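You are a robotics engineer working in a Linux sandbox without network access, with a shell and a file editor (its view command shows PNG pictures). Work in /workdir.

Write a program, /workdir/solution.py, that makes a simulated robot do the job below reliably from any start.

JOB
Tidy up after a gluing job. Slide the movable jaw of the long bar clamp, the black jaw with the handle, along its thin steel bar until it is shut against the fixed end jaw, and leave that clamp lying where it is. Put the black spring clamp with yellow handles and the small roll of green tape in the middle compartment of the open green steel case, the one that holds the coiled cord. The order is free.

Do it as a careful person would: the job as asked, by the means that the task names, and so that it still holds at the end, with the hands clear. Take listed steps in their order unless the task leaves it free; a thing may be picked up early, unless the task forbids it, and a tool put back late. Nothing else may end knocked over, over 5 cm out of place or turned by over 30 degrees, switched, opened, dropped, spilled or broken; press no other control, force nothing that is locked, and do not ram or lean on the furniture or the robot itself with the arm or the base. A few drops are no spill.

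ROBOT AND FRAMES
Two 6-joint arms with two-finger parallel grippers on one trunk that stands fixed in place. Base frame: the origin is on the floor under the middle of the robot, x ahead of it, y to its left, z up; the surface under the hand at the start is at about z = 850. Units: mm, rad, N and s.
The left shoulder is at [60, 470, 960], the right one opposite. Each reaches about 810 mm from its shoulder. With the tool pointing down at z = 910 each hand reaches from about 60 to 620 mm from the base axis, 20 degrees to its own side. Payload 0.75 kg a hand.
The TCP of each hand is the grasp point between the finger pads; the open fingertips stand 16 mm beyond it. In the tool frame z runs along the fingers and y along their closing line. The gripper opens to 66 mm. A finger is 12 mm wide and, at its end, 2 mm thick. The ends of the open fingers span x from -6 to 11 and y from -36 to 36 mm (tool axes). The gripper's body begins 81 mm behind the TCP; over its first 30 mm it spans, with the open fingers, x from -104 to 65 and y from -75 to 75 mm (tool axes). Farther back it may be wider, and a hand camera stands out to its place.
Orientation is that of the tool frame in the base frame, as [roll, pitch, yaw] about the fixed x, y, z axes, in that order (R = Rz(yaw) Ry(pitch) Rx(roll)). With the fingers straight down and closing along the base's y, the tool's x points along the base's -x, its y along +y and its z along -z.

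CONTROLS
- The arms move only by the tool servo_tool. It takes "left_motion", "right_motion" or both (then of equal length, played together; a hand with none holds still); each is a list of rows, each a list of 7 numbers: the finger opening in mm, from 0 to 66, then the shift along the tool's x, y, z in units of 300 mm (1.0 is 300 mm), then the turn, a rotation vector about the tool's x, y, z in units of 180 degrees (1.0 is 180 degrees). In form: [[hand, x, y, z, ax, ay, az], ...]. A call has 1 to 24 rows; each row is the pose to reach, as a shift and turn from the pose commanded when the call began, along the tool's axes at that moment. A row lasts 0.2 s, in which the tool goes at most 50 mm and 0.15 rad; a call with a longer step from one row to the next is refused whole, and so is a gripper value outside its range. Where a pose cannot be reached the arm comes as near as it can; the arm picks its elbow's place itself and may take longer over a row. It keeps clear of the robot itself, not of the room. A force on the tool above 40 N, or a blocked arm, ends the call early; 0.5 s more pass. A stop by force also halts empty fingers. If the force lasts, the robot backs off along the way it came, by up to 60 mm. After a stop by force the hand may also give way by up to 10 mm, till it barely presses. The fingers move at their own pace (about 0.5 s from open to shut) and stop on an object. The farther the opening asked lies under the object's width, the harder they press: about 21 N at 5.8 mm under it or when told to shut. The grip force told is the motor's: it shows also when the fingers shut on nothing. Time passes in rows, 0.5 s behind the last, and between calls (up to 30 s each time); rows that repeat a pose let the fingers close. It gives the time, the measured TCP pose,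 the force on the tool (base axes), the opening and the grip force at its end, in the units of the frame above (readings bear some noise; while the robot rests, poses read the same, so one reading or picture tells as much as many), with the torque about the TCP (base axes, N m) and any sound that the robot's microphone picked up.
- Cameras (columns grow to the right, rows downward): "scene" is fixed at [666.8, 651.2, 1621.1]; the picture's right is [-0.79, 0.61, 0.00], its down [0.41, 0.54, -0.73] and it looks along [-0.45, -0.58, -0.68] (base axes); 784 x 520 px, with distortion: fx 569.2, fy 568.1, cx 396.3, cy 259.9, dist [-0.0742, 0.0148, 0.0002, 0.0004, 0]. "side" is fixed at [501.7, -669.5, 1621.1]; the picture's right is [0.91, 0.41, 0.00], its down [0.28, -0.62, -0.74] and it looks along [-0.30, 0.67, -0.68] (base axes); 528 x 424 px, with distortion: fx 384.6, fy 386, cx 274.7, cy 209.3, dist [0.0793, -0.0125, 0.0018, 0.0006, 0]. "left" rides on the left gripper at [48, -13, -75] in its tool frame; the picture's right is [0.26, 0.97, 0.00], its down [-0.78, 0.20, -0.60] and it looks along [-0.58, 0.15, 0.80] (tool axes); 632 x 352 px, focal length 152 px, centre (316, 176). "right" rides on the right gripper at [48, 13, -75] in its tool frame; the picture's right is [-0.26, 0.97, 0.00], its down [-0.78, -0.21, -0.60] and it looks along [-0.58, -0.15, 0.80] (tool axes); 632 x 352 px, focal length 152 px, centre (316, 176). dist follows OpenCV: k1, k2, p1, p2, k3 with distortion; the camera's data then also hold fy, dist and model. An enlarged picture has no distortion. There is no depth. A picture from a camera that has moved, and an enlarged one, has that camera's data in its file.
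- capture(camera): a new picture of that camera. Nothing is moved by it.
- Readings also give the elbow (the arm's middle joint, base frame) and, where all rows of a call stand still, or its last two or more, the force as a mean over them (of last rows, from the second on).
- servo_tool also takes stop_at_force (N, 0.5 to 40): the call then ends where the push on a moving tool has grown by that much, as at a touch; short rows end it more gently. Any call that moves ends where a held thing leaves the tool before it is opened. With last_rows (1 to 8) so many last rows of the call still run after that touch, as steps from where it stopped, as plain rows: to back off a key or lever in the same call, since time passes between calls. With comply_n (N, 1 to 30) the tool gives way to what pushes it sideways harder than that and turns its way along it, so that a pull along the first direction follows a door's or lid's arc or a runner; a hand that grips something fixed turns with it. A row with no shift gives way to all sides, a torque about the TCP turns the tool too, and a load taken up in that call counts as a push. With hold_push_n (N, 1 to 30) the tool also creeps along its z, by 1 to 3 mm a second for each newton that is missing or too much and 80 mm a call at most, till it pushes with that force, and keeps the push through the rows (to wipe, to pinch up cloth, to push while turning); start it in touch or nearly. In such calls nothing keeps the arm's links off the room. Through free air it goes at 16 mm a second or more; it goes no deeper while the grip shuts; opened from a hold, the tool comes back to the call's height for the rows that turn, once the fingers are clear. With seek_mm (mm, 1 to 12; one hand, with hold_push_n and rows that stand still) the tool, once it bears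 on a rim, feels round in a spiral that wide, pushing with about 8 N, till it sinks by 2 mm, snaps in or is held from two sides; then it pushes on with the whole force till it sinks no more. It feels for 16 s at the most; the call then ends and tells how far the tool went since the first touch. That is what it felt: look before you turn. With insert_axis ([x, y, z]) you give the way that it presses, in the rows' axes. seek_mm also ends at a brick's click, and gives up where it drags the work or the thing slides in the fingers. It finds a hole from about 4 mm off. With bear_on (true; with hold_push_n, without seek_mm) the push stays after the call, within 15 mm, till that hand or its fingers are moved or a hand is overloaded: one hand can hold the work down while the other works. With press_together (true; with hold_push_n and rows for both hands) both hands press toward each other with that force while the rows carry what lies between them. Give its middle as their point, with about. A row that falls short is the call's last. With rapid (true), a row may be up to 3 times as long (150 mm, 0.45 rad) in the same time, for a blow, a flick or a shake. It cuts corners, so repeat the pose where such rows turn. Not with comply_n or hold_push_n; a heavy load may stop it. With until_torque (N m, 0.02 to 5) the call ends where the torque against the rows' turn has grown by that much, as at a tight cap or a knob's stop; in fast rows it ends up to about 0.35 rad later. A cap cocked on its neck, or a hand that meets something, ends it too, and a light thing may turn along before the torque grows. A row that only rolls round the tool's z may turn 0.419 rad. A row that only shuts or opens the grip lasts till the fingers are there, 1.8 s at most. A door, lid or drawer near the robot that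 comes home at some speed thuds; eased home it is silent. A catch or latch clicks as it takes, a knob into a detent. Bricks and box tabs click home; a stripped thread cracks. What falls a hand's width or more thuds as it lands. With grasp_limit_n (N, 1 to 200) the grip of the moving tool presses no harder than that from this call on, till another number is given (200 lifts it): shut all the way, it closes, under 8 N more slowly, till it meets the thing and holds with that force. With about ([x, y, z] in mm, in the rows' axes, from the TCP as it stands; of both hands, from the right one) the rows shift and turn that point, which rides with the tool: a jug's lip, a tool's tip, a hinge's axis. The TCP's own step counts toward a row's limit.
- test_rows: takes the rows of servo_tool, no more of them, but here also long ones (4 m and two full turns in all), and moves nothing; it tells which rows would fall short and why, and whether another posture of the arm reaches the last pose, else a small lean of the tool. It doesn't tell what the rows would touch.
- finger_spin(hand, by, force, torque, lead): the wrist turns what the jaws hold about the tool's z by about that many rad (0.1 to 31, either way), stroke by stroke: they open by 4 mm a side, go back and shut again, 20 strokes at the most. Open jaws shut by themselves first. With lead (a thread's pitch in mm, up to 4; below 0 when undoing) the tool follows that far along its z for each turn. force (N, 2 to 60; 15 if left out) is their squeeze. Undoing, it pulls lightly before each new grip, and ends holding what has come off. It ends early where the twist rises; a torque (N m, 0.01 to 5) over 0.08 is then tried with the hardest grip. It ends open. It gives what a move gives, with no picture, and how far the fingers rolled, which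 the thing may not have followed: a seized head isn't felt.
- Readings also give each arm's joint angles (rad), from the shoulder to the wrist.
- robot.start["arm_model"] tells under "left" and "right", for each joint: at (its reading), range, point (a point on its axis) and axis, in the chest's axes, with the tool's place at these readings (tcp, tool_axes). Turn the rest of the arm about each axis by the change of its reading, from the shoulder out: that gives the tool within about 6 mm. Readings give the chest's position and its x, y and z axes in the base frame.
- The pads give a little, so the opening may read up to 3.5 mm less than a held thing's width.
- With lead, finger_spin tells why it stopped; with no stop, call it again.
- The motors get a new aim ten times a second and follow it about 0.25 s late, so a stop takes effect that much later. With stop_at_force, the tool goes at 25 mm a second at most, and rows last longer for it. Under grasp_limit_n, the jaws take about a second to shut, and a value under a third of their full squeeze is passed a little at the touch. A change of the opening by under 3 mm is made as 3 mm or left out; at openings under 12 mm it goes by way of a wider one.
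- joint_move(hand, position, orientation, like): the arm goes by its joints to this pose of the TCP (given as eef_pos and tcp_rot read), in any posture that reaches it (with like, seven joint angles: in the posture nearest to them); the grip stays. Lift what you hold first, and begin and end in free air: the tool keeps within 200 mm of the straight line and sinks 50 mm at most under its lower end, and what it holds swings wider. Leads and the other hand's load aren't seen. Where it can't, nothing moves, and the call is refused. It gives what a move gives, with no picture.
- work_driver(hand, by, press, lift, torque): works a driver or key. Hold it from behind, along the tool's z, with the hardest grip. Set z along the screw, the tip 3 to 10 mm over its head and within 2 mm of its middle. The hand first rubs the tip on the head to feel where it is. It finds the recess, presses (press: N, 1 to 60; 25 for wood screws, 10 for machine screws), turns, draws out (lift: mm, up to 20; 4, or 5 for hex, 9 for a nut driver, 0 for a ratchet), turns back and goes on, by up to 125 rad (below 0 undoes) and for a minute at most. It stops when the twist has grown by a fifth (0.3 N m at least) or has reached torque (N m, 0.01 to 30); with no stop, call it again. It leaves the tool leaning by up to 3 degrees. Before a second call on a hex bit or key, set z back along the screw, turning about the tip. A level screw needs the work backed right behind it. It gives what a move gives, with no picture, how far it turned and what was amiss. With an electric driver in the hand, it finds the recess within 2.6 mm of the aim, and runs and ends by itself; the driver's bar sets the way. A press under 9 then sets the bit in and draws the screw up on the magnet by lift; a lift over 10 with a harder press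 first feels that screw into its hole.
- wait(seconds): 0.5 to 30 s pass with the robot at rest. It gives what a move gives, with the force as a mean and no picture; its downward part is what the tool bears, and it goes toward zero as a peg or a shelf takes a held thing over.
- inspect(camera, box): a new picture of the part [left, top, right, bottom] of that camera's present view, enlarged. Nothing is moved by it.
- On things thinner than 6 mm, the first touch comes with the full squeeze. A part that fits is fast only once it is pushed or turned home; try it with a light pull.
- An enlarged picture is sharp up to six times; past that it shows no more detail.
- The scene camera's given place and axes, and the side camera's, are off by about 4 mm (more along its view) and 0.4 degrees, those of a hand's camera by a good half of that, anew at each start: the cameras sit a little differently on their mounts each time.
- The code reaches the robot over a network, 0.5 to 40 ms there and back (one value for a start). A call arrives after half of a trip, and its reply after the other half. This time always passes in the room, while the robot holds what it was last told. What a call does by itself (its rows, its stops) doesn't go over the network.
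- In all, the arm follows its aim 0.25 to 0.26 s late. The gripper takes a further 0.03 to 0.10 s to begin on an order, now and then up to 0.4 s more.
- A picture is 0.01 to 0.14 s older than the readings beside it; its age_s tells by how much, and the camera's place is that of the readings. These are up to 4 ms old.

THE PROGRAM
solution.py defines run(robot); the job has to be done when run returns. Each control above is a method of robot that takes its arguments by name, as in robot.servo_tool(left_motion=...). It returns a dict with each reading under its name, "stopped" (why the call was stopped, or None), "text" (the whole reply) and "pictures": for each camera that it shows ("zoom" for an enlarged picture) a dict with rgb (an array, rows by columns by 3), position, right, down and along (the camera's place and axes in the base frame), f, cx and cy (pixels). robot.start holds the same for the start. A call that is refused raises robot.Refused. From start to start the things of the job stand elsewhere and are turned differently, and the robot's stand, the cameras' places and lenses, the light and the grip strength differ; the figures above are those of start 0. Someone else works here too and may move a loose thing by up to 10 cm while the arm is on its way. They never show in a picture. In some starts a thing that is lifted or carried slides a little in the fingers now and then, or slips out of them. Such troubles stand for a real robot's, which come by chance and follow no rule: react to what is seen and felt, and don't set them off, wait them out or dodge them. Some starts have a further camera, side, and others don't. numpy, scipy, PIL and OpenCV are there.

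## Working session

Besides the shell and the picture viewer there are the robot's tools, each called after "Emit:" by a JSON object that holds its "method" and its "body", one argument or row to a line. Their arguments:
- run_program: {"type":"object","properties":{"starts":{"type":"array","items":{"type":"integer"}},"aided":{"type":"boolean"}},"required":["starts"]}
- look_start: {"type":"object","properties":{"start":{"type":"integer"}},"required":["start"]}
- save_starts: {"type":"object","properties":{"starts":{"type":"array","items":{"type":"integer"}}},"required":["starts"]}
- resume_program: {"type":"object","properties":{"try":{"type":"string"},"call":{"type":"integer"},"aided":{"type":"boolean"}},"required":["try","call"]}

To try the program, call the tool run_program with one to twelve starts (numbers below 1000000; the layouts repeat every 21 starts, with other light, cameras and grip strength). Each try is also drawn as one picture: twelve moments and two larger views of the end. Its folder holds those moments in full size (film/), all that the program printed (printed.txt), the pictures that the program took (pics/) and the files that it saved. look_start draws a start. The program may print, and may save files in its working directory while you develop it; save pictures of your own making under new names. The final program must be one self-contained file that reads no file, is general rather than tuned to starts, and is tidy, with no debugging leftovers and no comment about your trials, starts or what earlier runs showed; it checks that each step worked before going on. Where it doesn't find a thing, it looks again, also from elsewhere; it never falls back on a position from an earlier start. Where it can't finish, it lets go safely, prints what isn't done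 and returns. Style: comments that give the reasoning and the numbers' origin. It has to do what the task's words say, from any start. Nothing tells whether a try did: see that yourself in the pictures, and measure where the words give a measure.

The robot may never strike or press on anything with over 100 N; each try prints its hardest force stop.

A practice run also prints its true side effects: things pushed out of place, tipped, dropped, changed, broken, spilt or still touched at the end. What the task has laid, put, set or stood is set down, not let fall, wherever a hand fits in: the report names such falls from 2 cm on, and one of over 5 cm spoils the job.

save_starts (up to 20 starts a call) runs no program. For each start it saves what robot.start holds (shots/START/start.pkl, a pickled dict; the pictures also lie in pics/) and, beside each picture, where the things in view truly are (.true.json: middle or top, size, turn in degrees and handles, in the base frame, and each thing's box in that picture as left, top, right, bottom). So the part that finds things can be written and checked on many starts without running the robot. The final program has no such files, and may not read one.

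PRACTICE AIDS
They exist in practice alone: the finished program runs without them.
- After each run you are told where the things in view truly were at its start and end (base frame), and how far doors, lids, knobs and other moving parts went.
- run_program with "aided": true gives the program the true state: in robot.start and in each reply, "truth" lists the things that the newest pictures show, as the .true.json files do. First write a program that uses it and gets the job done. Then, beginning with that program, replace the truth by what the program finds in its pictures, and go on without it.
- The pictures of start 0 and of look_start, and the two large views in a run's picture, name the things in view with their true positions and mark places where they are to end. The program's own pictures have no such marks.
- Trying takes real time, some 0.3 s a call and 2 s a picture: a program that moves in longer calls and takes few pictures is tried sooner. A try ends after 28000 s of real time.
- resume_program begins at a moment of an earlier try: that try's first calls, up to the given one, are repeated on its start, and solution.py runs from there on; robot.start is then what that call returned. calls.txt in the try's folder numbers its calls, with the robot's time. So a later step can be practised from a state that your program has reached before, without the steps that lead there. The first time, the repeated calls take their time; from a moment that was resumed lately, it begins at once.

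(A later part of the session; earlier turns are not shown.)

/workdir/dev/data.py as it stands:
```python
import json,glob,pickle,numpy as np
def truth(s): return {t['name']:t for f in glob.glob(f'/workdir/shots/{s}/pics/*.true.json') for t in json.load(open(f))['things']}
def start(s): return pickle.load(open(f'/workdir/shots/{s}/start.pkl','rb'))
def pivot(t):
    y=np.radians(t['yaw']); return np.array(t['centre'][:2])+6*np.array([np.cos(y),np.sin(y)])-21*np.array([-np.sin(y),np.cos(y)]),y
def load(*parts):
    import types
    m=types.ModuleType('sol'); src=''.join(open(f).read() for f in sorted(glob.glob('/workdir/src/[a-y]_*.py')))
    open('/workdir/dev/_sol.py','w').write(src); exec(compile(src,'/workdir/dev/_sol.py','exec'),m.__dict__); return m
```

```bash
cd /workdir && cat src/c_hand.py src/d_plan.py
```

```text
# ------------------------------------------------------------------------------------- hands

class Pose(namedtuple("Pose", "position axes")):
    """Of a hand: its TCP, and the tool's x, y and z as the columns of a matrix."""

    def to_base(self, points):
        return np.asarray(points, float) @ self.axes.T + self.position

    def moved(self, shift):
        return Pose(self.position + shift, self.axes)

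    def drawn_out(self, height):
        """Raised by the steepest way that doesn't press a finger on what stands between the two."""
        way = UP - self.axes[2, 1] * self.axes[:, 1]
        return self.moved(height * way / way[2])

    @property
    def lean(self):
        """The rotation vector that swings the fingers from straight down to where they point."""
        axis = np.cross(-UP, self.axes[:, 2])
        return axis / max(length(axis), 1e-9) * np.arctan2(length(axis), -self.axes[2, 2])

    @property
    def yaw(self):
        x, y, _ = turn(-self.lean) @ self.axes[:, 0]
        return np.arctan2(-y, -x)


def pointing(yaw, lean=(0, 0, 0)):
    """Tool axes with the fingers down and the camera looking along the yaw, then leant."""
    return turn(lean) @ spin(yaw) @ np.diag([-1.0, 1.0, -1.0])


# The gripper in tool axes, measured from enlarged pictures.  A finger's sections from the tip up are
# z, x from, x to, and y from and to beyond half the opening.  Behind come the rail, the motor, the
# camera and the wrist.
FINGER = [(18, -4, 9, 0, 3), (-36, -22, 24, 2, 20), (-45, -25, 27, 4, 34), (-60, -27, 22, 6, 38),
          (-81, -20, 20, 10, 42)]
PALM = [box(-20, 20, -75, 75, -100, -81), box(-104, -20, -22, 22, -130, -84),
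        box(40, 65, -24, 24, -95, -70), box(-35, 35, -35, 35, -230, -100)]
WIDE = 66               # the widest opening


def finger_solids(opening):
    solids = []
    for side in (-1, 1):
        sections = [box(x0, x1, side * (opening / 2 + y0), side * (opening / 2 + y1), z, z)[::2]
                    for z, x0, x1, y0, y1 in FINGER]
        solids += [np.stack(pair, 1).reshape(8, 3) for pair in zip(sections, sections[1:])]
    return solids


@functools.lru_cache(maxsize=None)
def hand_points(opening):
    """Points all through the hand, 14 mm apart at most."""
    clouds = []
    for solid in finger_solids(opening) + PALM:
        cloud = solid.reshape(2, 2, 2, 3)
        for axis in range(3):
            near, far = np.take(cloud, 0, axis), np.take(cloud, 1, axis)
            count = int(np.linalg.norm(far - near, axis=-1).max() / 14) + 2
            cloud = np.linspace(near, far, count, axis=axis)
        clouds.append(cloud.reshape(-1, 3))
    return np.vstack(clouds)


def camera_offset(view, pose):
    """How far a hand's camera sits from its given place (up to 6 mm), in tool axes: the shift by
    which the edges of the wide open fingers fall on edges in its picture."""
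    near_side = np.sign((view.position - pose.position) @ pose.axes[:, 1])
    edges = []
    for side in (-1, 1):
        tip, heel = (-2.7, 33.5, 17.4), (7.3, 33.7, 17.7)
        front = ((7.4, 34, 18.8), (22.3, 48, -37)) if side == near_side else (heel, (18.4, 36.7, -34.5))
        edges += [np.linspace(a, b, count) * [1, side, 1]
                  for (a, b), count in (((tip, (-25.5, 39.6, -51.4)), 24), (front, 24), ((tip, heel), 10))]

    def sharpness(offsets):
        total = 0
        for edge in edges:
            pixels = view.project(pose.to_base(edge - offsets[:, None]))
            run = pixels[:, -1:] - pixels[:, :1]
            across = run[..., ::-1] * [-1, 1] / np.linalg.norm(run, axis=2, keepdims=True)
            total += view.contrast(pixels, across).sum(1)
        return total

    best = np.zeros(3)
    for span, count in ((7, 21), (1, 11)):
        offsets = best + np.array(list(itertools.product(np.linspace(-span, span, count), repeat=3)))
        best = offsets[sharpness(offsets).argmax()]
    return best


Fix = namedtuple("Fix", "spot twist offset")


class Arm:
    """One arm.  Its poses are true ones, in the map's frame, unless they are called read."""

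    HAND = 200          # from the wrist's centre to the TCP, by the arm's model
    REACH = 575         # from the shoulder to the wrist: nearer to the full 606, friction reads as 40 N
    ROLL = 2.9          # of the wrist either way, short of its stop at 3.05
    TOUCH = 10.5        # N upward: the joints' friction alone shows as up to 9 N on the way down

    def __init__(self, robot, side, readings):
        self.robot, self.side, self.readings = robot, side, readings
        self.sign = 1 if side == "left" else -1
        self.shoulder = np.array([60.0, 470.0 * self.sign, 960.0])
        self.opening = WIDE
        self.fixes = []         # how the hand lay off its readings, wherever that was measured
        self.mount = camera_offset(View(robot.start["pictures"][side]), self.read)

    @property
    def read(self):
        return Pose(np.array(self.readings[self.side + "_eef_pos"], float),
                    Rotation.from_euler("xyz", self.readings[self.side + "_tcp_rot"]).as_matrix())

    @property
    def pose(self):
        return self.corrected(self.read, 1)

    @property
    def width(self):
        return self.readings[self.side + "_grip_width"]

    @property
    def holds(self):
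        return self.opening == 0 and self.width > 5

    def bearing(self, point):
        return np.arctan2(point[1] - self.shoulder[1], point[0] - self.shoulder[0])

    def corrected(self, pose, sign):
        """The true pose for a read one (sign 1), or the other way round (-1), mostly by the nearest
        fix.  The twist comes from the joints, so it is kept in axes that swing with the arm."""
        if not self.fixes:
            return pose
        spots, twists, offsets = map(np.array, zip(*self.fixes))
        weights = (((spots - pose.position[:2]) ** 2).sum(1) + 20 ** 2) ** -2
        weights *= sign / weights.sum()
        twist = spin(self.bearing(pose.position)) @ (weights @ twists)
        return Pose(pose.position + weights @ offsets, turn(twist) @ pose.axes)

    def roll(self, pose):
        return wrap(pose.yaw - self.bearing(pose.position))

    def stretch(self, pose):
        return length(self.corrected(pose, -1).to_base([0, 0, -self.HAND]) - self.shoulder)

    def reaches(self, pose):
        """A lean takes some of the wrist's roll, about half its own angle."""
        return self.stretch(pose) <= self.REACH and abs(self.roll(pose)) + length(pose.lean) / 2 < self.ROLL

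    def leant_out(self, pose, about=(0, 0, 0)):
        """The pose, swung outward about a point in tool axes till the wrist is within reach."""
        point = pose.to_base(about)
        for angle in np.arange(0, 1.0, 0.02):
            axes = turn(angle * heading(self.bearing(point) - np.pi / 2)) @ pose.axes
            leant = Pose(point - axes @ about, axes)
            if self.stretch(leant) <= self.REACH:
                return leant
        raise Trouble(f"the {self.side} arm can't reach {np.round(point)}")

    def solids(self):
        """Hulls of the whole arm, whose links are some 90 mm thick, to mask it in other views."""
        pose, cube = self.pose, box(-45, 45, -45, 45, -45, 45)
        wrist = pose.to_base([0, 0, -self.HAND])
        joints = [self.shoulder - 100 * UP, self.readings[self.side + "_elbow"], wrist]
        links = [np.vstack([cube + a, cube + b]) for a, b in zip(joints, joints[1:])]
        return links + [pose.to_base(np.vstack(part)) for part in (PALM, finger_solids(self.width + 10))]

    def look(self, bench_map=None):
        """A view from this hand.  Where it shows enough of the mapped bench, it makes a new fix."""
        view = View(self.robot.capture(camera=self.side)["pictures"][self.side])
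        read, pose = self.read, self.pose
        camera = (view.position - read.position) @ read.axes + self.mount
        view.shift(pose.axes @ read.axes.T, pose.to_base(camera) - view.position)
        view.hide([pose.to_base(solid) for solid in finger_solids(self.width)])
        # Without an earlier fix the hand may be 6 degrees off; from place to place it varies by 2.
        change = bench_map and bench_map.align(view, *((0.025, 4) if self.fixes else (0.08, 8)))
        if change:
            spot, axes = read.position[:2], change[0] @ pose.axes
            twist = rotvec(axes @ read.axes.T) @ spin(self.bearing(spot))
            self.fixes = [fix for fix in self.fixes if length(fix.spot - spot) > 100]
            self.fixes.append(Fix(spot, twist, view.position - axes @ camera - read.position))
        return view

    def line(self, start, goal, pace):
        """Poses on the straight way, pace mm apart at most.  The wrist rolls clear of its stop."""
        (roll0, lean0), (roll1, lean1) = [(self.roll(pose), pose.lean) for pose in (start, goal)]
        count = int(length(goal.position - start.position) / pace) + 1
        while True:
            poses = []
            for share in np.linspace(0, 1, count + 1):
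                position = start.position + share * (goal.position - start.position)
                yaw = self.bearing(position) + roll0 + share * (roll1 - roll0)
                poses.append(Pose(position, pointing(yaw, lean0 + share * (lean1 - lean0))))
            step = max(length(rotvec(a.axes.T @ b.axes)) for a, b in zip(poses, poses[1:]))
            if step < 0.13:         # a row may turn by 0.15
                return poses[1:]
            count = int(count * step / 0.12) + 1

    def send(self, rows, **options):
        try:
            reply = self.robot.servo_tool(**{self.side + "_motion": np.array(rows, float).tolist()}, **options)
        except self.robot.Refused as refusal:
            raise Trouble(f"a move was refused ({refusal})") from refusal
        self.readings.update(reply)
        return reply["stopped"]

    def grip(self, opening):
        self.opening = float(np.clip(opening, 0, WIDE))
        self.send([[self.opening, 0, 0, 0, 0, 0, 0]] * 2)

    def move(self, goal, pace, **options):
        """One straight move by what is still missing.  Returns why it was stopped, or None."""
        origin = self.read
        poses = self.line(origin, self.corrected(goal, -1), pace)
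        for first in range(0, len(poses), 24):
            batch = poses[first:first + 24]
            stopped = self.send([[self.opening, *(pose.position - origin.position) @ origin.axes / 300,
                                  *rotvec(origin.axes.T @ pose.axes) / np.pi] for pose in batch], **options)
            if stopped:
                return stopped
            origin = batch[-1]
        return None

    def is_at(self, goal, within):
        """Small steps up or down are lost in the joints' friction, so height counts for half."""
        pose = self.pose
        return (length((goal.position - pose.position) * [1, 1, 0.5]) < within
                and length(rotvec(goal.axes @ pose.axes.T)) < 0.05)

    def reach(self, goal, within=2.0, pace=35):
        """Moves through free air, and makes up for what the soft joints leave undone."""
        for _ in range(3):
            stopped = self.move(goal, pace)
            if stopped:
                raise Trouble(f"the {self.side} hand {stopped.split(';')[0]}")
            if self.is_at(goal, within):
                return
        if length(goal.position - self.pose.position) > 25:
            raise Trouble(f"the {self.side} hand fell short")

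    def lower(self, goal):
        """Goes straight down to the goal or to a touch, and returns the way that is left.

        Sideways, friction reads as more than a touch, so only the upward force is heeded, after
        each step.  The arm gives by 1.4 mm a newton, so a step of 12 mm presses with 9 N at most.
        """
        way = self.pose.position - goal.position
        for _ in range(int(way[2] / 12) + 5):       # friction swallows up to three steps
            drop = self.pose.position[2] - goal.position[2]
            if drop < 2.5 or self.move(goal.moved(way * max(drop - 12, 0) / max(way[2], 12)), 7):
                break
            if self.readings[self.side + "_contact_force"][2] > self.TOUCH:
                break
        return length(goal.position - self.pose.position)


# ---------------------------------------------------------------------------------- planning

Block = namedtuple("Block", "origin axes low high")

# Unknown things on the bench (a cork block, a sponge, tools) stand up to 35 mm high.
ODDMENTS = Block(np.zeros(3), np.eye(3), np.array([-2e3, -2e3, 0]), np.array([2e3, 2e3, BENCH + 35]))

# The middle compartment in the case's frame: x from and to, y from and to; its floor is 4 mm up.
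BAY, BAY_FLOOR = (-140, 61, -83, 87), 4
BAY_MIDDLE = np.array([(BAY[0] + BAY[1]) / 2, (BAY[2] + BAY[3]) / 2, 32])      # at half the dividers' height


def blocks_of(place, solids):
    return [Block(place.origin, spin(place.yaw), points.min(0), points.max(0)) for points in solids]


def case_blocks(place):
    """The walls, the carrying handle, what lies around the middle compartment, and the lid."""
    x0, x1, y0, y1 = BAY
    solids = [box(side * CASE_X, side * (CASE_X - 3), -CASE_Y, CASE_Y, 0, CASE_TOP) for side in (-1, 1)]
    solids += [box(-CASE_X, CASE_X, side * CASE_Y, side * (CASE_Y - 3), 0, CASE_TOP) for side in (-1, 1)]
    solids += [box(x0 - 45, x0, -70, 70, 0, 70), box(x0, CASE_X, -CASE_Y, y0, 0, 65),
               box(x1, CASE_X, y0, y1, 0, 65), box(x0, CASE_X, y1, CASE_Y, 0, 80)]
    hinge = np.array([CASE_X, 0, CASE_TOP])
    span = LID_EDGE - hinge
    lid = Block(place.to_base(hinge), spin(place.yaw) @ turn([0, -np.arctan2(span[2], span[0]), 0]),
                np.array([0, -CASE_Y, -5]), np.array([length(span), CASE_Y, 20]))
    return blocks_of(place, solids) + [lid]


def clamp_blocks(place):
    bar = box(-BAR_WIDTH / 2, BAR_WIDTH / 2, 0, BAR_END, 0, BAR_TOP)
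    return blocks_of(place, [points for points, _ in clamp_parts(place.gap)] + [bar])


def hand_blocks(pose, opening):
    return [Block(pose.position, pose.axes, points.min(0), points.max(0))
            for points in finger_solids(opening) + PALM]


def clearance(points, blocks):
    """The least distance from any of the points to any of the blocks; 0 if one is inside."""
    least = np.inf
    for origin, axes, low, high in blocks:
        local = (points - origin) @ axes
        least = min(least, ((local - np.clip(local, low, high)) ** 2).sum(1).min())
    return np.sqrt(least)


HOVER = 33              # above a grip the fingertips pass 10 mm over the tallest thing of the job


class Grip(namedtuple("Grip", "pose opening width")):
    """A hand's pose in a thing's own frame, the opening it comes with, and the width it should feel."""

    def at(self, place, above=0.0):
        """The hand's pose on the thing at this place, or on its way there."""
        return Pose(place.to_base(self.pose.position), spin(place.yaw) @ self.pose.axes).drawn_out(above)

    def taken(self, place, pose):
        """The grip as it is, with the thing at this place and the hand at that pose."""
        return self._replace(pose=Pose(place.to_local(pose.position), spin(-place.yaw) @ pose.axes))

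    def place(self, pose):
        """Where the thing is with the hand at this pose."""
        yaw = pose.yaw - self.pose.yaw
        x, y, z = pose.position - spin(yaw) @ self.pose.position
        return Place(x, y, yaw, z=z)


def grips_at(spot, closing, opening, width, pitches, rolls):
    """Grips with the middle of the pads over a spot, closing along the given heading, either way
    round.  They pitch about the closing line and roll across it; the fingertips stay 4 mm up."""
    grips, tips = [], np.vstack(finger_solids(opening))
    tips = tips[tips[:, 2] > 0]
    for yaw, pitch, roll in itertools.product(closing + np.array([-0.5, 0.5]) * np.pi, pitches, rolls):
        axes = pointing(yaw, roll * heading(closing - np.pi / 2) + pitch * heading(closing))
        position = np.append(spot, 0.0) - 10 * axes[:, 2]
        position[2] = 4 - (tips @ axes.T)[:, 2].min()
        grips.append(Grip(Pose(position, axes), opening, width))
    return grips


def tape_grips():
    """By the wall, one finger in the 30 mm hole: that leaves room to roll but hardly to pitch."""
    return [grip for angle in np.radians(np.arange(0, 360, 20))
            for grip in grips_at(23 * heading(angle)[:2], angle, 34, 16, (-0.15, 0, 0.15),
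                                 np.arange(-0.5, 0.51, 0.1))]


def spring_grips():
    """Across both legs by the pivot, where they are parallel and a squeeze doesn't open them.  A hand
    that leans over the handles, which spread, grips nearer the nose.  Where none of that can be
    reached, one leg will do, and lets the hand roll as well."""
    grips = [grip for pitch in np.arange(-0.8, 0.81, 0.1)
             for grip in grips_at((10 + 18 * max(-pitch, 0), 0), np.pi / 2, WIDE, 54, [pitch], (-0.12, 0, 0.12))]
    for side in (-1, 1):
        grips += grips_at((-22, 25 * side), np.pi / 2 - 0.19 * side, 32, 13,
                          np.arange(-0.6, 0.61, 0.2), (-0.5, -0.35, 0.35, 0.5))
    return grips


# A berth is a place in the case's frame, about a cord's thickness or two above the floor.  The clamp
# lies along the compartment's right side with its nose short of the plug, and the tape left of it.
Loose = namedtuple("Loose", "name parts colours round grips berths")
SPRING = Loose("spring clamp", spring_parts(), ["yellow", "black"], False, spring_grips(),
               [Place(-53, -24, 0.0, z=BAY_FLOOR + 8)])
TAPE = Loose("tape", tape_parts(), ["green", "hole"], True, tape_grips(),
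             [Place(-33, 46, yaw, z=BAY_FLOOR + 10) for yaw in np.radians(np.arange(0, 360, 20))])


def body_of(thing):
    return np.vstack([points for points, _ in thing.parts])


def awkwardness(arm, grip, place, blocks):
    """What a grip at a place costs, in radians of lean; infinite out of reach or with under 5 mm of room."""
    poses = [grip.at(place), grip.at(place, HOVER)]
    if not all(arm.reaches(pose) for pose in poses):
        return np.inf
    local = hand_points(grip.opening)
    points = np.vstack([pose.to_base(local) for pose in poses])
    palm = poses[0].to_base(local[local[:, 2] < -30])
    room = min(clearance(points, blocks), palm[:, 2].min() - BENCH - 10)
    if room < 5:
        return np.inf
    return length(grip.pose.lean) + 0.03 * abs(arm.roll(poses[0])) + 0.6 * max(1 - room / 25, 0)


def cheapest(choices, cost, bound):
    """The choice of least cost, or None.  The bound of a choice is a quick floor under its cost."""
    best, least = None, np.inf
    for floor, k in sorted((bound(choice), k) for k, choice in enumerate(choices)):
        if floor >= least:
            break
        value = cost(choices[k])
        if value < least:
            best, least = choices[k], value
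    return best
```

```bash
cd /workdir && cat src/e_job.py; cat dev/edit1.py; cat build.sh
```

```text
# --------------------------------------------------------------------------------------- job

class Bench:
    """What is known of the bench and the things on it, and how the hands get about and look."""

    def __init__(self, robot):
        self.robot = robot
        readings = dict(robot.start)        # every reply tells of both arms
        self.arms = [Arm(robot, side, readings) for side in ("left", "right")]
        self.map = BenchMap()
        self.overview = None        # the latest view of the scene camera
        self.case = self.clamp = None
        self.places = {}            # of the loose things on the bench, as far as they are known
        self.failed = []            # hand poses at which a grip came to nothing

    def other(self, arm):
        return next(other for other in self.arms if other is not arm)

    def nearest(self, point):
        return min(self.arms, key=lambda arm: length(arm.shoulder - point))

    def blocks(self, but=None):
        blocks = case_blocks(self.case) if self.case else []
        if self.clamp and but != "bar clamp":
            blocks += clamp_blocks(self.clamp)
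        for thing in (TAPE, SPRING):
            if thing.name in self.places and thing.name != but:
                blocks += blocks_of(self.places[thing.name], [points for points, _ in thing.parts])
        return blocks

    def travel(self, arm, goal, load=None):
        """Up, across and down to the goal, no higher than the hand and its load need.  The 22 mm of
        room are for the arm's sag; beside the lid there may be only less."""
        points = hand_points(round(max(arm.opening, arm.width)))
        if load is not None:
            points = np.vstack([points, load])
        start, blocks = arm.pose, self.blocks() + [ODDMENTS]
        heights = np.arange(min(start.position[2], goal.position[2]), BENCH + 300, 15)
        for room, height in itertools.product((22, 8), heights):
            corners = [arm.leant_out(end.moved(max(height - end.position[2], 0) * UP)) for end in (start, goal)]
            way = [corners[0]] + arm.line(*corners, 25)
            if all(clearance(pose.to_base(points), blocks) > room for pose in way):
                break
        else:
            raise Trouble("there is no free way for the hand")
        pace = 40 if load is None else 25
        for corner, end in zip(corners, (start, goal)):
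            if corner.position[2] > end.position[2] + 3:
                arm.reach(corner, 5, pace)
        arm.reach(goal, 3, pace)

    def withdraw(self, *arms):
        """Takes hands back over the robot's own stand, out of the way and out of the view."""
        for arm in arms or self.arms:
            rest = Pose(np.array([130.0, 230.0 * arm.sign, BENCH + 250]), pointing(0.0))
            if length(rest.position - arm.pose.position) > 30:
                self.travel(arm, rest)

    def screened(self, picture):
        screens = [solid for arm in self.arms for solid in arm.solids()]
        return View(picture).hide(screens + (case_screens(self.case) if self.case else []))

    def fixed_views(self):
        self.withdraw()
        self.overview = self.screened(self.robot.capture(camera="scene")["pictures"]["scene"])
        self.map.add(self.overview)
        yield self.overview
        if "side" in self.robot.start["pictures"]:
            view = self.screened(self.robot.capture(camera="side")["pictures"]["side"])
            self.map.align(view, 0.012, 6)          # the errors of two fixed cameras together
            yield view

    def enlarge(self, point):
        """Sharpens the map some 200 mm around a point, for a hand that comes close."""
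        size = np.array(self.overview.free.shape[::-1])
        pixels_per_mm = self.overview.focal[0] / length(point - self.overview.position)
        half = size * min(230 * pixels_per_mm / size[0], 0.5)
        middle = np.clip(self.overview.project(point), half, size - half)
        window = [int(edge) for edge in np.r_[middle - half, middle + half]]
        self.map.add(self.screened(self.robot.inspect(camera="scene", box=window)["pictures"]["zoom"]))

    def overlook(self, arm, point, distance):
        """A hand's view down on a point, which then lies in the part that its fingers leave free."""
        in_sight = np.array([26.0, 0.0, distance])
        axes = pointing(arm.bearing(point))
        arm.opening = WIDE
        self.travel(arm, arm.leant_out(Pose(point - axes @ in_sight, axes), in_sight))
        return arm.look(self.map).hide(self.other(arm).solids())

    def views(self):
        """Ever more views of the bench: from the fixed cameras, then from the hands."""
        yield from self.fixed_views()
        for bearing, radius, arm in itertools.product((0.9, 0.2), (600, 300, 450, 750), self.arms):
            point = arm.shoulder + radius * heading(-arm.sign * bearing)
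            point[2] = BENCH
            try:
                self.withdraw(self.other(arm))
                view = self.overlook(arm, point, 250)
            except Trouble:
                continue
            yield view.hide(case_screens(self.case) if self.case else [])

    def search(self, finder, name):
        for view in self.views():
            sighting = finder(view)
            if sighting:
                return sighting.place
        raise Trouble(f"the {name} is nowhere to be seen")

    def survey(self):
        """Finds the case, and notes whatever else is in plain view, to keep clear of it."""
        self.case = self.search(find_case, "case")
        for view in self.fixed_views():
            sighting = self.clamp is None and find_clamp(view)
            if sighting:
                self.clamp = sighting.place
            for thing in (TAPE, SPRING):
                sighting = thing.name not in self.places and find_loose(view, thing)
                if sighting:
                    self.places[thing.name] = sighting.place
        for place in self.places.values():
            self.enlarge(place.origin)

    def clutter(self, points):
        """From 0 to 1, how much of the bench under these points wasn't seen to be bare."""
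        ground = np.c_[points[:, :2], np.full(len(points), BENCH + 10)]
        return float(1 - sample(self.overview.colour("bare"), self.overview.project(ground[None])).mean()) / 2

    def take(self, arm, grip, place):
        """From just above, lowers the fingers round a thing and shuts them on it."""
        goal = grip.at(place)
        if arm.lower(goal) < 7:
            arm.grip(0)
            if abs(arm.width - grip.width) < 5:         # the pads give by up to 3.5 mm
                return
        self.failed.append(goal)
        self.release(arm, grip.opening)
        raise Trouble("the fingers didn't get hold as they should")

    def release(self, arm, opening=None):
        """Opens just enough not to push at anything, and draws the fingers out the way they came."""
        arm.grip(opening or arm.width + 12)
        arm.reach(arm.pose.drawn_out(HOVER + 10), 4, 15)

    def let_go(self):
        """After a trouble, opens any shut hand.  What it holds is first lowered till it is borne."""
        for arm in self.arms:
            if arm.opening == 0:
                with contextlib.suppress(Trouble):
                    if arm.holds:
                        arm.lower(arm.pose.moved((BENCH + 22 - arm.pose.position[2]) * UP))
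                    self.release(arm)


class Stowing:
    """Puts the tape and the spring clamp in the middle compartment, with the arm nearer to it."""

    def __init__(self, bench):
        self.bench = bench
        self.arm = bench.nearest(bench.case.origin)

    def berths(self, thing):
        """The thing's places in the compartment, each with its cost."""
        case = self.bench.case
        return [(0.0, Place(*case.to_base([berth.x, berth.y, 0])[:2], case.yaw + berth.yaw, z=BENCH + berth.z))
                for berth in thing.berths]

    def landings(self, thing):
        """Places from which the stowing hand can take the thing upright, each with its cost: the bare,
        roomy and near ones are cheap.  They lie between things on the bench, and so on the bench."""
        bench, body = self.bench, body_of(thing)
        start, case = bench.places[thing.name], box(-CASE_X, CASE_X, -CASE_Y, CASE_Y, 0, CASE_TOP)
        blocks = bench.blocks(but=thing.name) + blocks_of(bench.case, [case])
        standing = [start.to_base(body), bench.case.to_base(case)]
        if bench.clamp:
            standing.append(bench.clamp.to_base([[0, 0, 0], [0, BAR_END, 0]]))
        sides = ConvexHull(np.vstack(standing)[:, :2]).equations
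        upright = [grip for grip in thing.grips if length(grip.pose.lean) < 0.01][:2]
        landings = []
        for x, y, _ in flat_grid(around(self.arm.shoulder, 560), BENCH, 20).reshape(-1, 3):
            for swing in np.radians(np.arange(-180, 180, 20)):
                place = Place(x, y, start.yaw + swing)
                points = place.to_base(body)
                room = (points[:, :2] @ sides[:, :2].T + sides[:, 2]).max() < -5 and clearance(points, blocks)
                if room > 15:
                    cost = min(awkwardness(self.arm, grip, place, blocks) for grip in upright)
                    cost += length(place.origin - start.origin) / 1000 + 0.05 * abs(swing) + 8 / room
                    landings.append((cost + bench.clutter(points), place))
        return [landing for landing in landings if landing[0] < np.inf]

    def pick_cost(self, arm, grip, place, blocks):
        """Dearer are fingertips on unknown things, grips that failed before, and one leg of the clamp."""
        cost = awkwardness(arm, grip, place, blocks)
        if cost < np.inf:
            pose, span = grip.at(place), grip.opening / 2 + 8
            cost += 0.3 * self.bench.clutter(pose.to_base(box(-8, 12, -span, span, 15, 15)))
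            cost += 0.3 * sum(length(pose.position - old.position) < 15
                              and length(rotvec(pose.axes @ old.axes.T)) < 0.4 for old in self.bench.failed)
            cost += 0.5 * (grip.width < 15)
        return cost

    def plan(self, thing):
        """An arm, a grip and a goal: the compartment, which only a hand within 12 degrees of upright
        fits into, or else a landing on the way to it."""
        place, blocks = self.bench.places[thing.name], self.bench.blocks(but=thing.name)

        def cost(choice):
            floor, arm, grip, goal = choice
            return floor + awkwardness(arm, grip._replace(opening=min(grip.width + 12, WIDE)), goal, blocks)

        for arms, lean, goals_for in (([self.arm], 0.21, self.berths), (self.bench.arms, np.inf, self.landings)):
            picks = [(self.pick_cost(arm, grip, place, blocks), arm, grip)
                     for arm in arms for grip in thing.grips if length(grip.pose.lean) < lean]
            picks = sorted((pick for pick in picks if pick[0] < np.inf), key=lambda pick: pick[0])[:40]
            choices = [(first + second, arm, grip, goal)
                       for second, goal in goals_for(thing) for first, arm, grip in picks]
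            choice = cheapest(choices, cost, lambda choice: choice[0] + length(choice[2].pose.lean))
            if choice:
                return choice[1:]
        raise Trouble(f"no hand can get at the {thing.name}")

    def pick(self, arm, thing, grip):
        """Closes in on the thing by sight and takes hold of it.  Returns where it lay."""
        bench = self.bench
        place = planned = bench.places[thing.name]
        arm.opening = grip.opening
        bench.travel(arm, arm.leant_out(grip.at(place, HOVER).moved(45 * UP)))
        for _ in range(5):
            view = arm.look(bench.map)
            sighting = (follow_loose(view, thing, place)
                        or find_loose(view, thing, around(place.origin, 200), place.z))
            if sighting is None:
                bench.failed.append(grip.at(place))
                del bench.places[thing.name]
                raise Trouble(f"the {thing.name} isn't where it was")
            place = bench.places[thing.name] = sighting.place
            if length(place.origin - planned.origin) > 25 or abs(wrap(place.yaw - planned.yaw)) > 0.2:
                raise Trouble(f"the {thing.name} lies elsewhere now")
            if length((grip.at(place, HOVER).position - arm.pose.position) * [1, 1, 0.3]) < 3:
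                break
            arm.reach(grip.at(place, HOVER))
        bench.take(arm, grip, place)
        return bench.places.pop(thing.name)

    def put(self, arm, thing, grip, goal):
        """Carries the held thing to the goal, sets it down and lets go.

        The case is entered up to 22 mm nearer the compartment's middle, clear of the walls.  At a
        height of 50 mm, between the plug's top and the dividers', the thing moves over its berth.
        """
        bench, body = self.bench, body_of(thing)
        into_case = goal.z > BENCH
        low = goal._replace(z=BENCH + (50 if into_case else 30))
        entry, high = low, low._replace(z=BENCH + 55)
        if into_case:
            inward = bench.case.to_base(BAY_MIDDLE) - goal.to_base((body.min(0) + body.max(0)) / 2)
            x, y = goal.origin[:2] + inward[:2] * min(22 / length(inward[:2]), 1)
            entry = low._replace(x=x, y=y)
            high = entry._replace(z=BENCH + CASE_TOP + 25)
        bench.travel(arm, arm.leant_out(grip.at(high)), (body - grip.pose.position) @ grip.pose.axes)
        view = arm.look(None if into_case else bench.map)
        expected = grip.place(arm.pose)
        sighting = follow_loose(view, thing, expected)
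        if sighting:                # it may have slid in the fingers
            grip = grip.taken(sighting.place, grip.at(expected))
        if arm.lower(grip.at(entry)) > 15:
            raise Trouble(f"the {thing.name} met something on its way down")
        if into_case:
            arm.move(grip.at(low), 8)
        short = arm.lower(grip.at(goal))
        if not arm.holds:
            raise Trouble(f"the {thing.name} slipped out of the fingers")
        if short > (30 if into_case else 15):       # in the case, it may rest on the cord's loops
            raise Trouble(f"the {thing.name} met something on its way down")
        if not into_case:
            bench.places[thing.name] = goal
        bench.release(arm)

    def shift(self, thing, arm, grip, goal):
        """Picks and puts.  What can't be put down at the goal goes back to where it came from."""
        self.bench.withdraw(self.bench.other(arm))
        start = self.pick(arm, thing, grip)
        grip = grip.taken(start, arm.pose)
        try:
            self.put(arm, thing, grip, goal)
        except Trouble:
            if arm.holds:
                self.put(arm, thing, grip, start)
            raise

    def missing(self):
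        """Looks into the compartment, which also gives the hand a fix there.  Returns the things
        that aren't in it: of those that are, the bright colour shows over 500 square mm at least,
        a quarter of the tape's face and half of what is yellow on the clamp."""
        bench, step = self.bench, 2.0
        bench.withdraw(bench.other(self.arm))
        view = bench.overlook(self.arm, bench.case.to_base(BAY_MIDDLE - [25, 0, 0]), 190)
        pixels = view.project(bench.case.to_base(flat_grid(BAY, BAY_MIDDLE[2], step)))
        return [thing for thing in (TAPE, SPRING)
                if (sample(view.colour(thing.colours[0]), pixels) > 0.5).sum() * step ** 2 < 500]

    def run(self):
        """The tape goes first, which clears the bench for the clamp, unless there is no getting at it."""
        bench = self.bench
        things, put_off = [TAPE, SPRING], None
        for _ in range(14):
            if not things:
                return
            thing = put_off = things[-1] if things[0] is put_off else things[0]
            try:
                if thing.name not in bench.places:
                    bench.places[thing.name] = bench.search(lambda view: find_loose(view, thing), thing.name)
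                    bench.enlarge(bench.places[thing.name].origin)
                steps = self.plan(thing)
                put_off = None
                self.shift(thing, *steps)
            except Trouble as trouble:
                print(f"Trying again: {trouble}.")
                bench.let_go()
            if thing.name not in bench.places:
                things = self.missing()
        if things:
            raise Trouble(" and ".join(f"the {thing.name}" for thing in things) + " didn't get into the case")


class Shutting:
    """Shuts the bar clamp: one hand holds the bar's free end, the other pushes the jaw."""

    SHUT = 4            # a gap as small as this can't be told from none in a hand's picture
    RUN_UP = 22         # from the jaw's back to the TCP of the shut fingers, which are 18 mm thick there

    def __init__(self, bench):
        self.bench = bench

    def measure(self):
        """Looks down on the jaws with the hand that is nearer to them, and returns that hand."""
        bench = self.bench
        guess, bench.clamp = bench.clamp or bench.search(find_clamp, "bar clamp"), None
        jaws = guess.to_base([-30, guess.gap / 2 + 20, JAW_TOP])
        arm = bench.nearest(jaws)
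        if not bench.other(arm).holds:
            bench.withdraw(bench.other(arm))
        view = bench.overlook(arm, jaws, 140)
        sighting = follow_clamp(view, guess) or find_clamp(view)
        if sighting is None:
            raise Trouble("the bar clamp isn't where it was")
        bench.clamp = sighting.place
        return arm

    def choose(self, arm, grips, blocks):
        grip = cheapest(grips, lambda grip: awkwardness(arm, grip, self.bench.clamp, blocks),
                        lambda grip: length(grip.pose.lean))
        if grip is None:
            raise Trouble(f"the {arm.side} hand can't get at the bar clamp")
        return grip

    def push_grip(self, pusher):
        """Shut fingers behind the jaw, close to the bar so that it doesn't jam, across from the handle."""
        spot = -34, self.bench.clamp.gap + JAW_BACK + self.RUN_UP
        grips = grips_at(spot, np.pi / 2, 0, 0, np.arange(-0.6, 0.61, 0.1), [0])
        return self.choose(pusher, grips, self.bench.blocks(but="bar clamp"))

    def settle_over(self, arm, grip):
        """Brings a hand over its place on the bar clamp, by the bench's grain."""
        bench = self.bench
        arm.opening = grip.opening
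        bench.travel(arm, arm.leant_out(grip.at(bench.clamp, HOVER).moved(25 * UP)))
        arm.look(bench.map)
        arm.reach(grip.at(bench.clamp, HOVER))

    def hold(self, holder):
        bench = self.bench
        pushing = self.push_grip(bench.other(holder)).at(bench.clamp)
        blocks = bench.blocks(but="bar clamp") + hand_blocks(pushing, 0) + hand_blocks(pushing.moved(60 * UP), 0)
        grips = [grip for back in (30, 60, 90) for grip in
                 grips_at((0, BAR_END - back), 0.0, 50, BAR_WIDTH, np.arange(-0.8, 0.81, 0.1), [0])]
        grip = self.choose(holder, grips, blocks)
        self.settle_over(holder, grip)
        bench.take(holder, grip, bench.clamp)

    def push(self, pusher, holder):
        """Pushes the jaw to 8 mm short of home, then on in small steps till the holding arm, which
        is soft, begins to go along: then the jaw has met the fixed one."""
        clamp, grip = self.bench.clamp, self.push_grip(pusher)
        self.settle_over(pusher, grip)
        start = grip.at(clamp).moved(4 * UP)        # the fingertips mustn't scrape the bench
        if pusher.lower(start) > 7:
            raise Trouble("the pushing fingers met something on their way down")
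        way = -heading(clamp.yaw + np.pi / 2)
        home = clamp.gap + self.RUN_UP - 9
        held_at = holder.pose.position
        for stroke in np.linspace(0, home - 8, int(home / 45) + 2)[1:]:
            pusher.move(start.moved(stroke * way), 8, stop_at_force=20)
        home += (holder.pose.position - held_at) @ way
        held_at = holder.pose.position
        for stroke in np.arange(home - 3, home + 15, 4):
            stopped = pusher.move(start.moved(stroke * way), 8, stop_at_force=20)
            if stopped or (holder.pose.position - held_at) @ way > 2.5:
                break
        pusher.reach(pusher.pose.moved(-12 * way), 6, 10)
        pusher.reach(pusher.pose.moved(50 * UP), 6)

    def run(self):
        bench = self.bench
        if bench.clamp:
            for along in (80, BAR_END - 60):
                bench.enlarge(bench.clamp.to_base([40, along, 0]))
        for attempts_left in range(4, -1, -1):
            try:
                pusher = self.measure()
                if bench.clamp.gap < self.SHUT:
                    return
                if attempts_left:
                    holder = bench.other(pusher)
                    self.hold(holder)
                    self.measure()          # taking hold may have shifted it
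                    self.push(pusher, holder)
                    bench.release(holder)
            except Trouble as trouble:
                print(f"Trying again: {trouble}.")
                bench.let_go()
        raise Trouble("the bar clamp wasn't seen to be shut")


def run(robot):
    bench = Bench(robot)

    def stow():
        bench.survey()
        Stowing(bench).run()

    for step in (stow, Shutting(bench).run, bench.withdraw):
        try:
            step()
        except Trouble as trouble:
            print(f"Not done: {trouble}.")
            bench.let_go()
def sub(path, old, new):
    s=open(path).read(); assert s.count(old)==1,(path,s.count(old),old[:60]); open(path,'w').write(s.replace(old,new))
def between(path,a,b,new):
    s=open(path).read(); i=s.index(a); j=s.index(b,i); open(path,'w').write(s[:i]+new+s[j:])
#!/bin/sh
# build.sh [debug]
cd /workdir; cat src/[a-y]_*.py > solution.py; [ "$1" = debug ] && cat src/z_debug.py >> solution.py; python3 -m py_compile solution.py; wc -l solution.py
```

```bash
cd /workdir && cat src/z_debug.py; cat dev/t_plan.py; cat dev/t_end.py; ls runs | tail -30
```

```text
# ======== development hooks (not part of the final program)
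import time as _time, pickle as _pickle
np.set_printoptions(precision=1, suppress=True, linewidth=200)
_T = {}; _V = []; _LOG = open("log.txt", "w")
def _p(*a):
    _LOG.write(" ".join(str(x) for x in a) + "\n"); _LOG.flush()
_print = print
def print(*a):
    _print(*a); _p("PRINT", *a)
def _f(x):
    if isinstance(x, Sighting): return f"S({_f(x.place)} m={x.match:.2f} sh={x.share:.2f})"
    if isinstance(x, Place): return f"P({x.x:.1f},{x.y:.1f},{np.degrees(x.yaw):.1f}d,g{x.gap:.1f},z{x.z:.0f})"
    if isinstance(x, Pose): return f"[{x.position} yaw {np.degrees(x.yaw):.0f} lean {np.degrees(x.lean[:2])}]"
    if isinstance(x, Grip): return f"G({_f(x.pose)} o{x.opening} w{x.width})"
    if isinstance(x, Arm): return x.side
    if isinstance(x, Loose): return x.name
    if isinstance(x, tuple): return " ".join(_f(y) for y in x)
    if isinstance(x, list) and x and isinstance(x[0], Loose): return str([t.name for t in x])
    if isinstance(x, (View, list)) or callable(x): return ""
    if isinstance(x, np.ndarray) and x.size > 6: return ""
    return str(x)
def _truth():
    out = []
    for n, a in (("insulating tape", "T"), ("spring clamp", "S"), ("bar clamp", "B"), ("bar clamp jaw", "J"), ("box charger plug", "P")):
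        t = _T.get(n)
        if t: out.append(a + " " + ",".join(f"{v:.0f}" for v in t["centre"]) + "".join(f" {k[0]}{t[k]}" for k in ("yaw", "now", "tilt") if k in t))
    return " | ".join(out)
def _wrap(owner, name, truth=False):
    get = owner.__getitem__ if isinstance(owner, dict) else lambda n: getattr(owner, n)
    f = get(name)
    def g(*a, **k):
        t = _time.process_time()
        try: r = f(*a, **k)
        except Trouble as e:
            _p("  !", name, e); raise
        _p("  *", name, _f(tuple(x for x in a if not isinstance(x, (Bench, Stowing, Shutting)))), "->", _f(r), f"{_time.process_time()-t:.1f}s")
        if truth and _T: _p("    truth", _truth())
        return r
    owner.__setitem__(name, g) if isinstance(owner, dict) else setattr(owner, name, g)
for _n in ("find_loose", "find_clamp", "find_case", "follow_loose", "follow_clamp"): _wrap(globals(), _n)
for _n in ("take", "release", "let_go"): _wrap(Bench, _n, True)
for _n in ("plan", "pick", "put", "missing"): _wrap(Stowing, _n, _n == "missing")
for _n in ("measure", "push", "choose"): _wrap(Shutting, _n, _n != "choose")
_move = Arm.move
def _mv(self, goal, pace, **k):
    a = self.pose.position; r = _move(self, goal, pace, **k); rd = self.readings
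    other = "right" if self.side == "left" else "left"
    _p(f"mv {self.side[0]} t={rd['time_s']:.1f} by {goal.position-a} to {_f(goal)} err {self.pose.position-goal.position} {np.degrees(length(rotvec(goal.axes@self.pose.axes.T))):.1f}d",
       "F", np.array(rd[self.side+"_contact_force"]), "w", self.width, f"q7 {rd[self.side+'_joint angles'][6]:.2f} st {self.stretch(self.pose):.0f}", (r or "")[:90],
       "REACH" if "reach" in rd["text"] else "", ("oth %s" % np.array(rd[other+"_eef_pos"])) if k.get("stop_at_force", 0) > 15 else "",
       *[l for l in rd["text"].split("\n") if "sound" in l.lower() or "heard" in l.lower()])
    return r
Arm.move = _mv
_grip = Arm.grip
def _gr(self, o):
    _grip(self, o); _p(f"grip {self.side[0]} {o:.1f} -> {self.width} {self.readings[self.side+'_grip_force']}", _f(self.pose))
Arm.grip = _gr
_look = Arm.look
def _lk(self, m=None):
    a = self.pose; f0 = self.fixes; v = _look(self, m); b = self.pose
    _p(f"look {self.side[0]} #{len(_V)} fix={self.fixes is not f0} d {b.position-a.position} {np.degrees(rotvec(b.axes@a.axes.T))} off {b.position-self.read.position} tw {np.degrees(rotvec(b.axes@self.read.axes.T))}")
    _V.append(dict(rgb=v.rgb, position=v.position.copy(), axes=v.axes.copy(), focal=v.focal, centre=v.centre, free=v.free > 0, pose=tuple(b), truth=dict(_T)))
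    return v
Arm.look = _lk
class _Spy:
    def __init__(s, r):
        s._r = r; s.start = r.start; s.Refused = r.Refused
        for t in r.start.get("truth", []): _T[t["name"]] = t
    def __getattr__(s, n):
        def call(**k):
            o = getattr(s._r, n)(**k)
            for t in o.get("truth", []): _T[t["name"]] = t
            return o
        return call
_run = run
def run(robot):
    try: _run(_Spy(robot))
    finally:
        _p("END", _truth()); _pickle.dump(_V, open("views.pkl", "wb"))
from data import *
import time,sys
S=load(); np.set_printoptions(precision=1,suppress=True)
class R: pass
for s in eval(sys.argv[1]):
    r=R(); r.start=start(s); T=truth(s); off=np.array(T['steel case middle bay']['top'][:2])-[367,355]
    j=S.Bench(r); j.case=S.Place(*(off+[406,350]),0); j.clamp=S.Place(*(off+[345,-470]),0,135)
    j.overview=j.screened(r.start['pictures']['scene']); st=S.Stowing(j); sh=S.Shutting(j)
    j.places={'tape':S.Place(*T['insulating tape']['centre'][:2],0),'spring clamp':S.Place(*pivot(T['spring clamp'])[0],pivot(T['spring clamp'])[1])}
    out=f'{s} {off}'
    for th in (S.TAPE,S.SPRING):
        for k in range(3):
            t=time.time()
            try: arm,g,goal=st.plan(th)
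            except S.Trouble as e: out+=' FAIL '+str(e); break
            p=j.places[th.name]
            out+=f' | {th.name[0]} ({p.x:.0f},{p.y:.0f},{np.degrees(p.yaw):.0f}) {arm.side[0]} w{g.width} lean{np.degrees(S.length(g.pose.lean)):.0f} c{S.awkwardness(arm,g,p,j.blocks(th.name)):.2f} {time.time()-t:.0f}s'
            j.places[th.name]=goal
            if goal.z>850: out+=f' bay c{S.awkwardness(arm,g,goal,j.blocks(th.name)):.2f} y{np.degrees(g.at(goal).yaw):.0f}'; del j.places[th.name]; break
    sh.settle_over=lambda a,g: print(out,'| hold',g.pose.position,round(np.degrees(g.pose.yaw)),np.degrees(g.pose.lean[:2]),flush=True); j.take=lambda *a:0
    sh.hold(j.arms[0])
from hv import *
import sys
ims=[]
for run in sorted(glob.glob('runs/'+sys.argv[1]),key=lambda r:int(r.split('start')[1])):
    run=run[5:]; k=None; last=None
    for l in open(f'runs/{run}/log.txt'):
        if l.startswith('look'): k=int(l.split()[2][1:])
        if '* missing' in l: last=k
        if l.startswith('END'): end=l
    v=hview(run,last); c=logged(run,'find_case')
    px=v.project(c.to_base(m.flat_grid((-160,90,-110,110),32,.65))); im=gam(m.sample(v.rgb,px),.7).copy()
    px=v.project(c.to_base(m.flat_grid(m.BAY,32,2.)))
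    area=[int((m.sample(v.colour(n),px)>.5).sum()*4) for n in ('green','yellow')]
    cv2.putText(im,run.split('start')[1],(4,16),0,.6,(255,0,255),2); ims.append(im); print(run,area,end[4:].split('| B')[0])
mont(ims,5 if len(ims)<11 else 6,'dev/tmp.png',.8)
006_start0
007_start3
010_start1
011_start0
011_start2
011_start3
011_start4
011_start5
011_start6
012_start17
012_start2
012_start20
012_start3
012_start5
012_start6
012_start7
012_start8
012_start9
013_start105
013_start106
013_start109
013_start115
013_start116
013_start117
013_start118
013_start119
013_start120
013_start121
013_start123
013_start124
```

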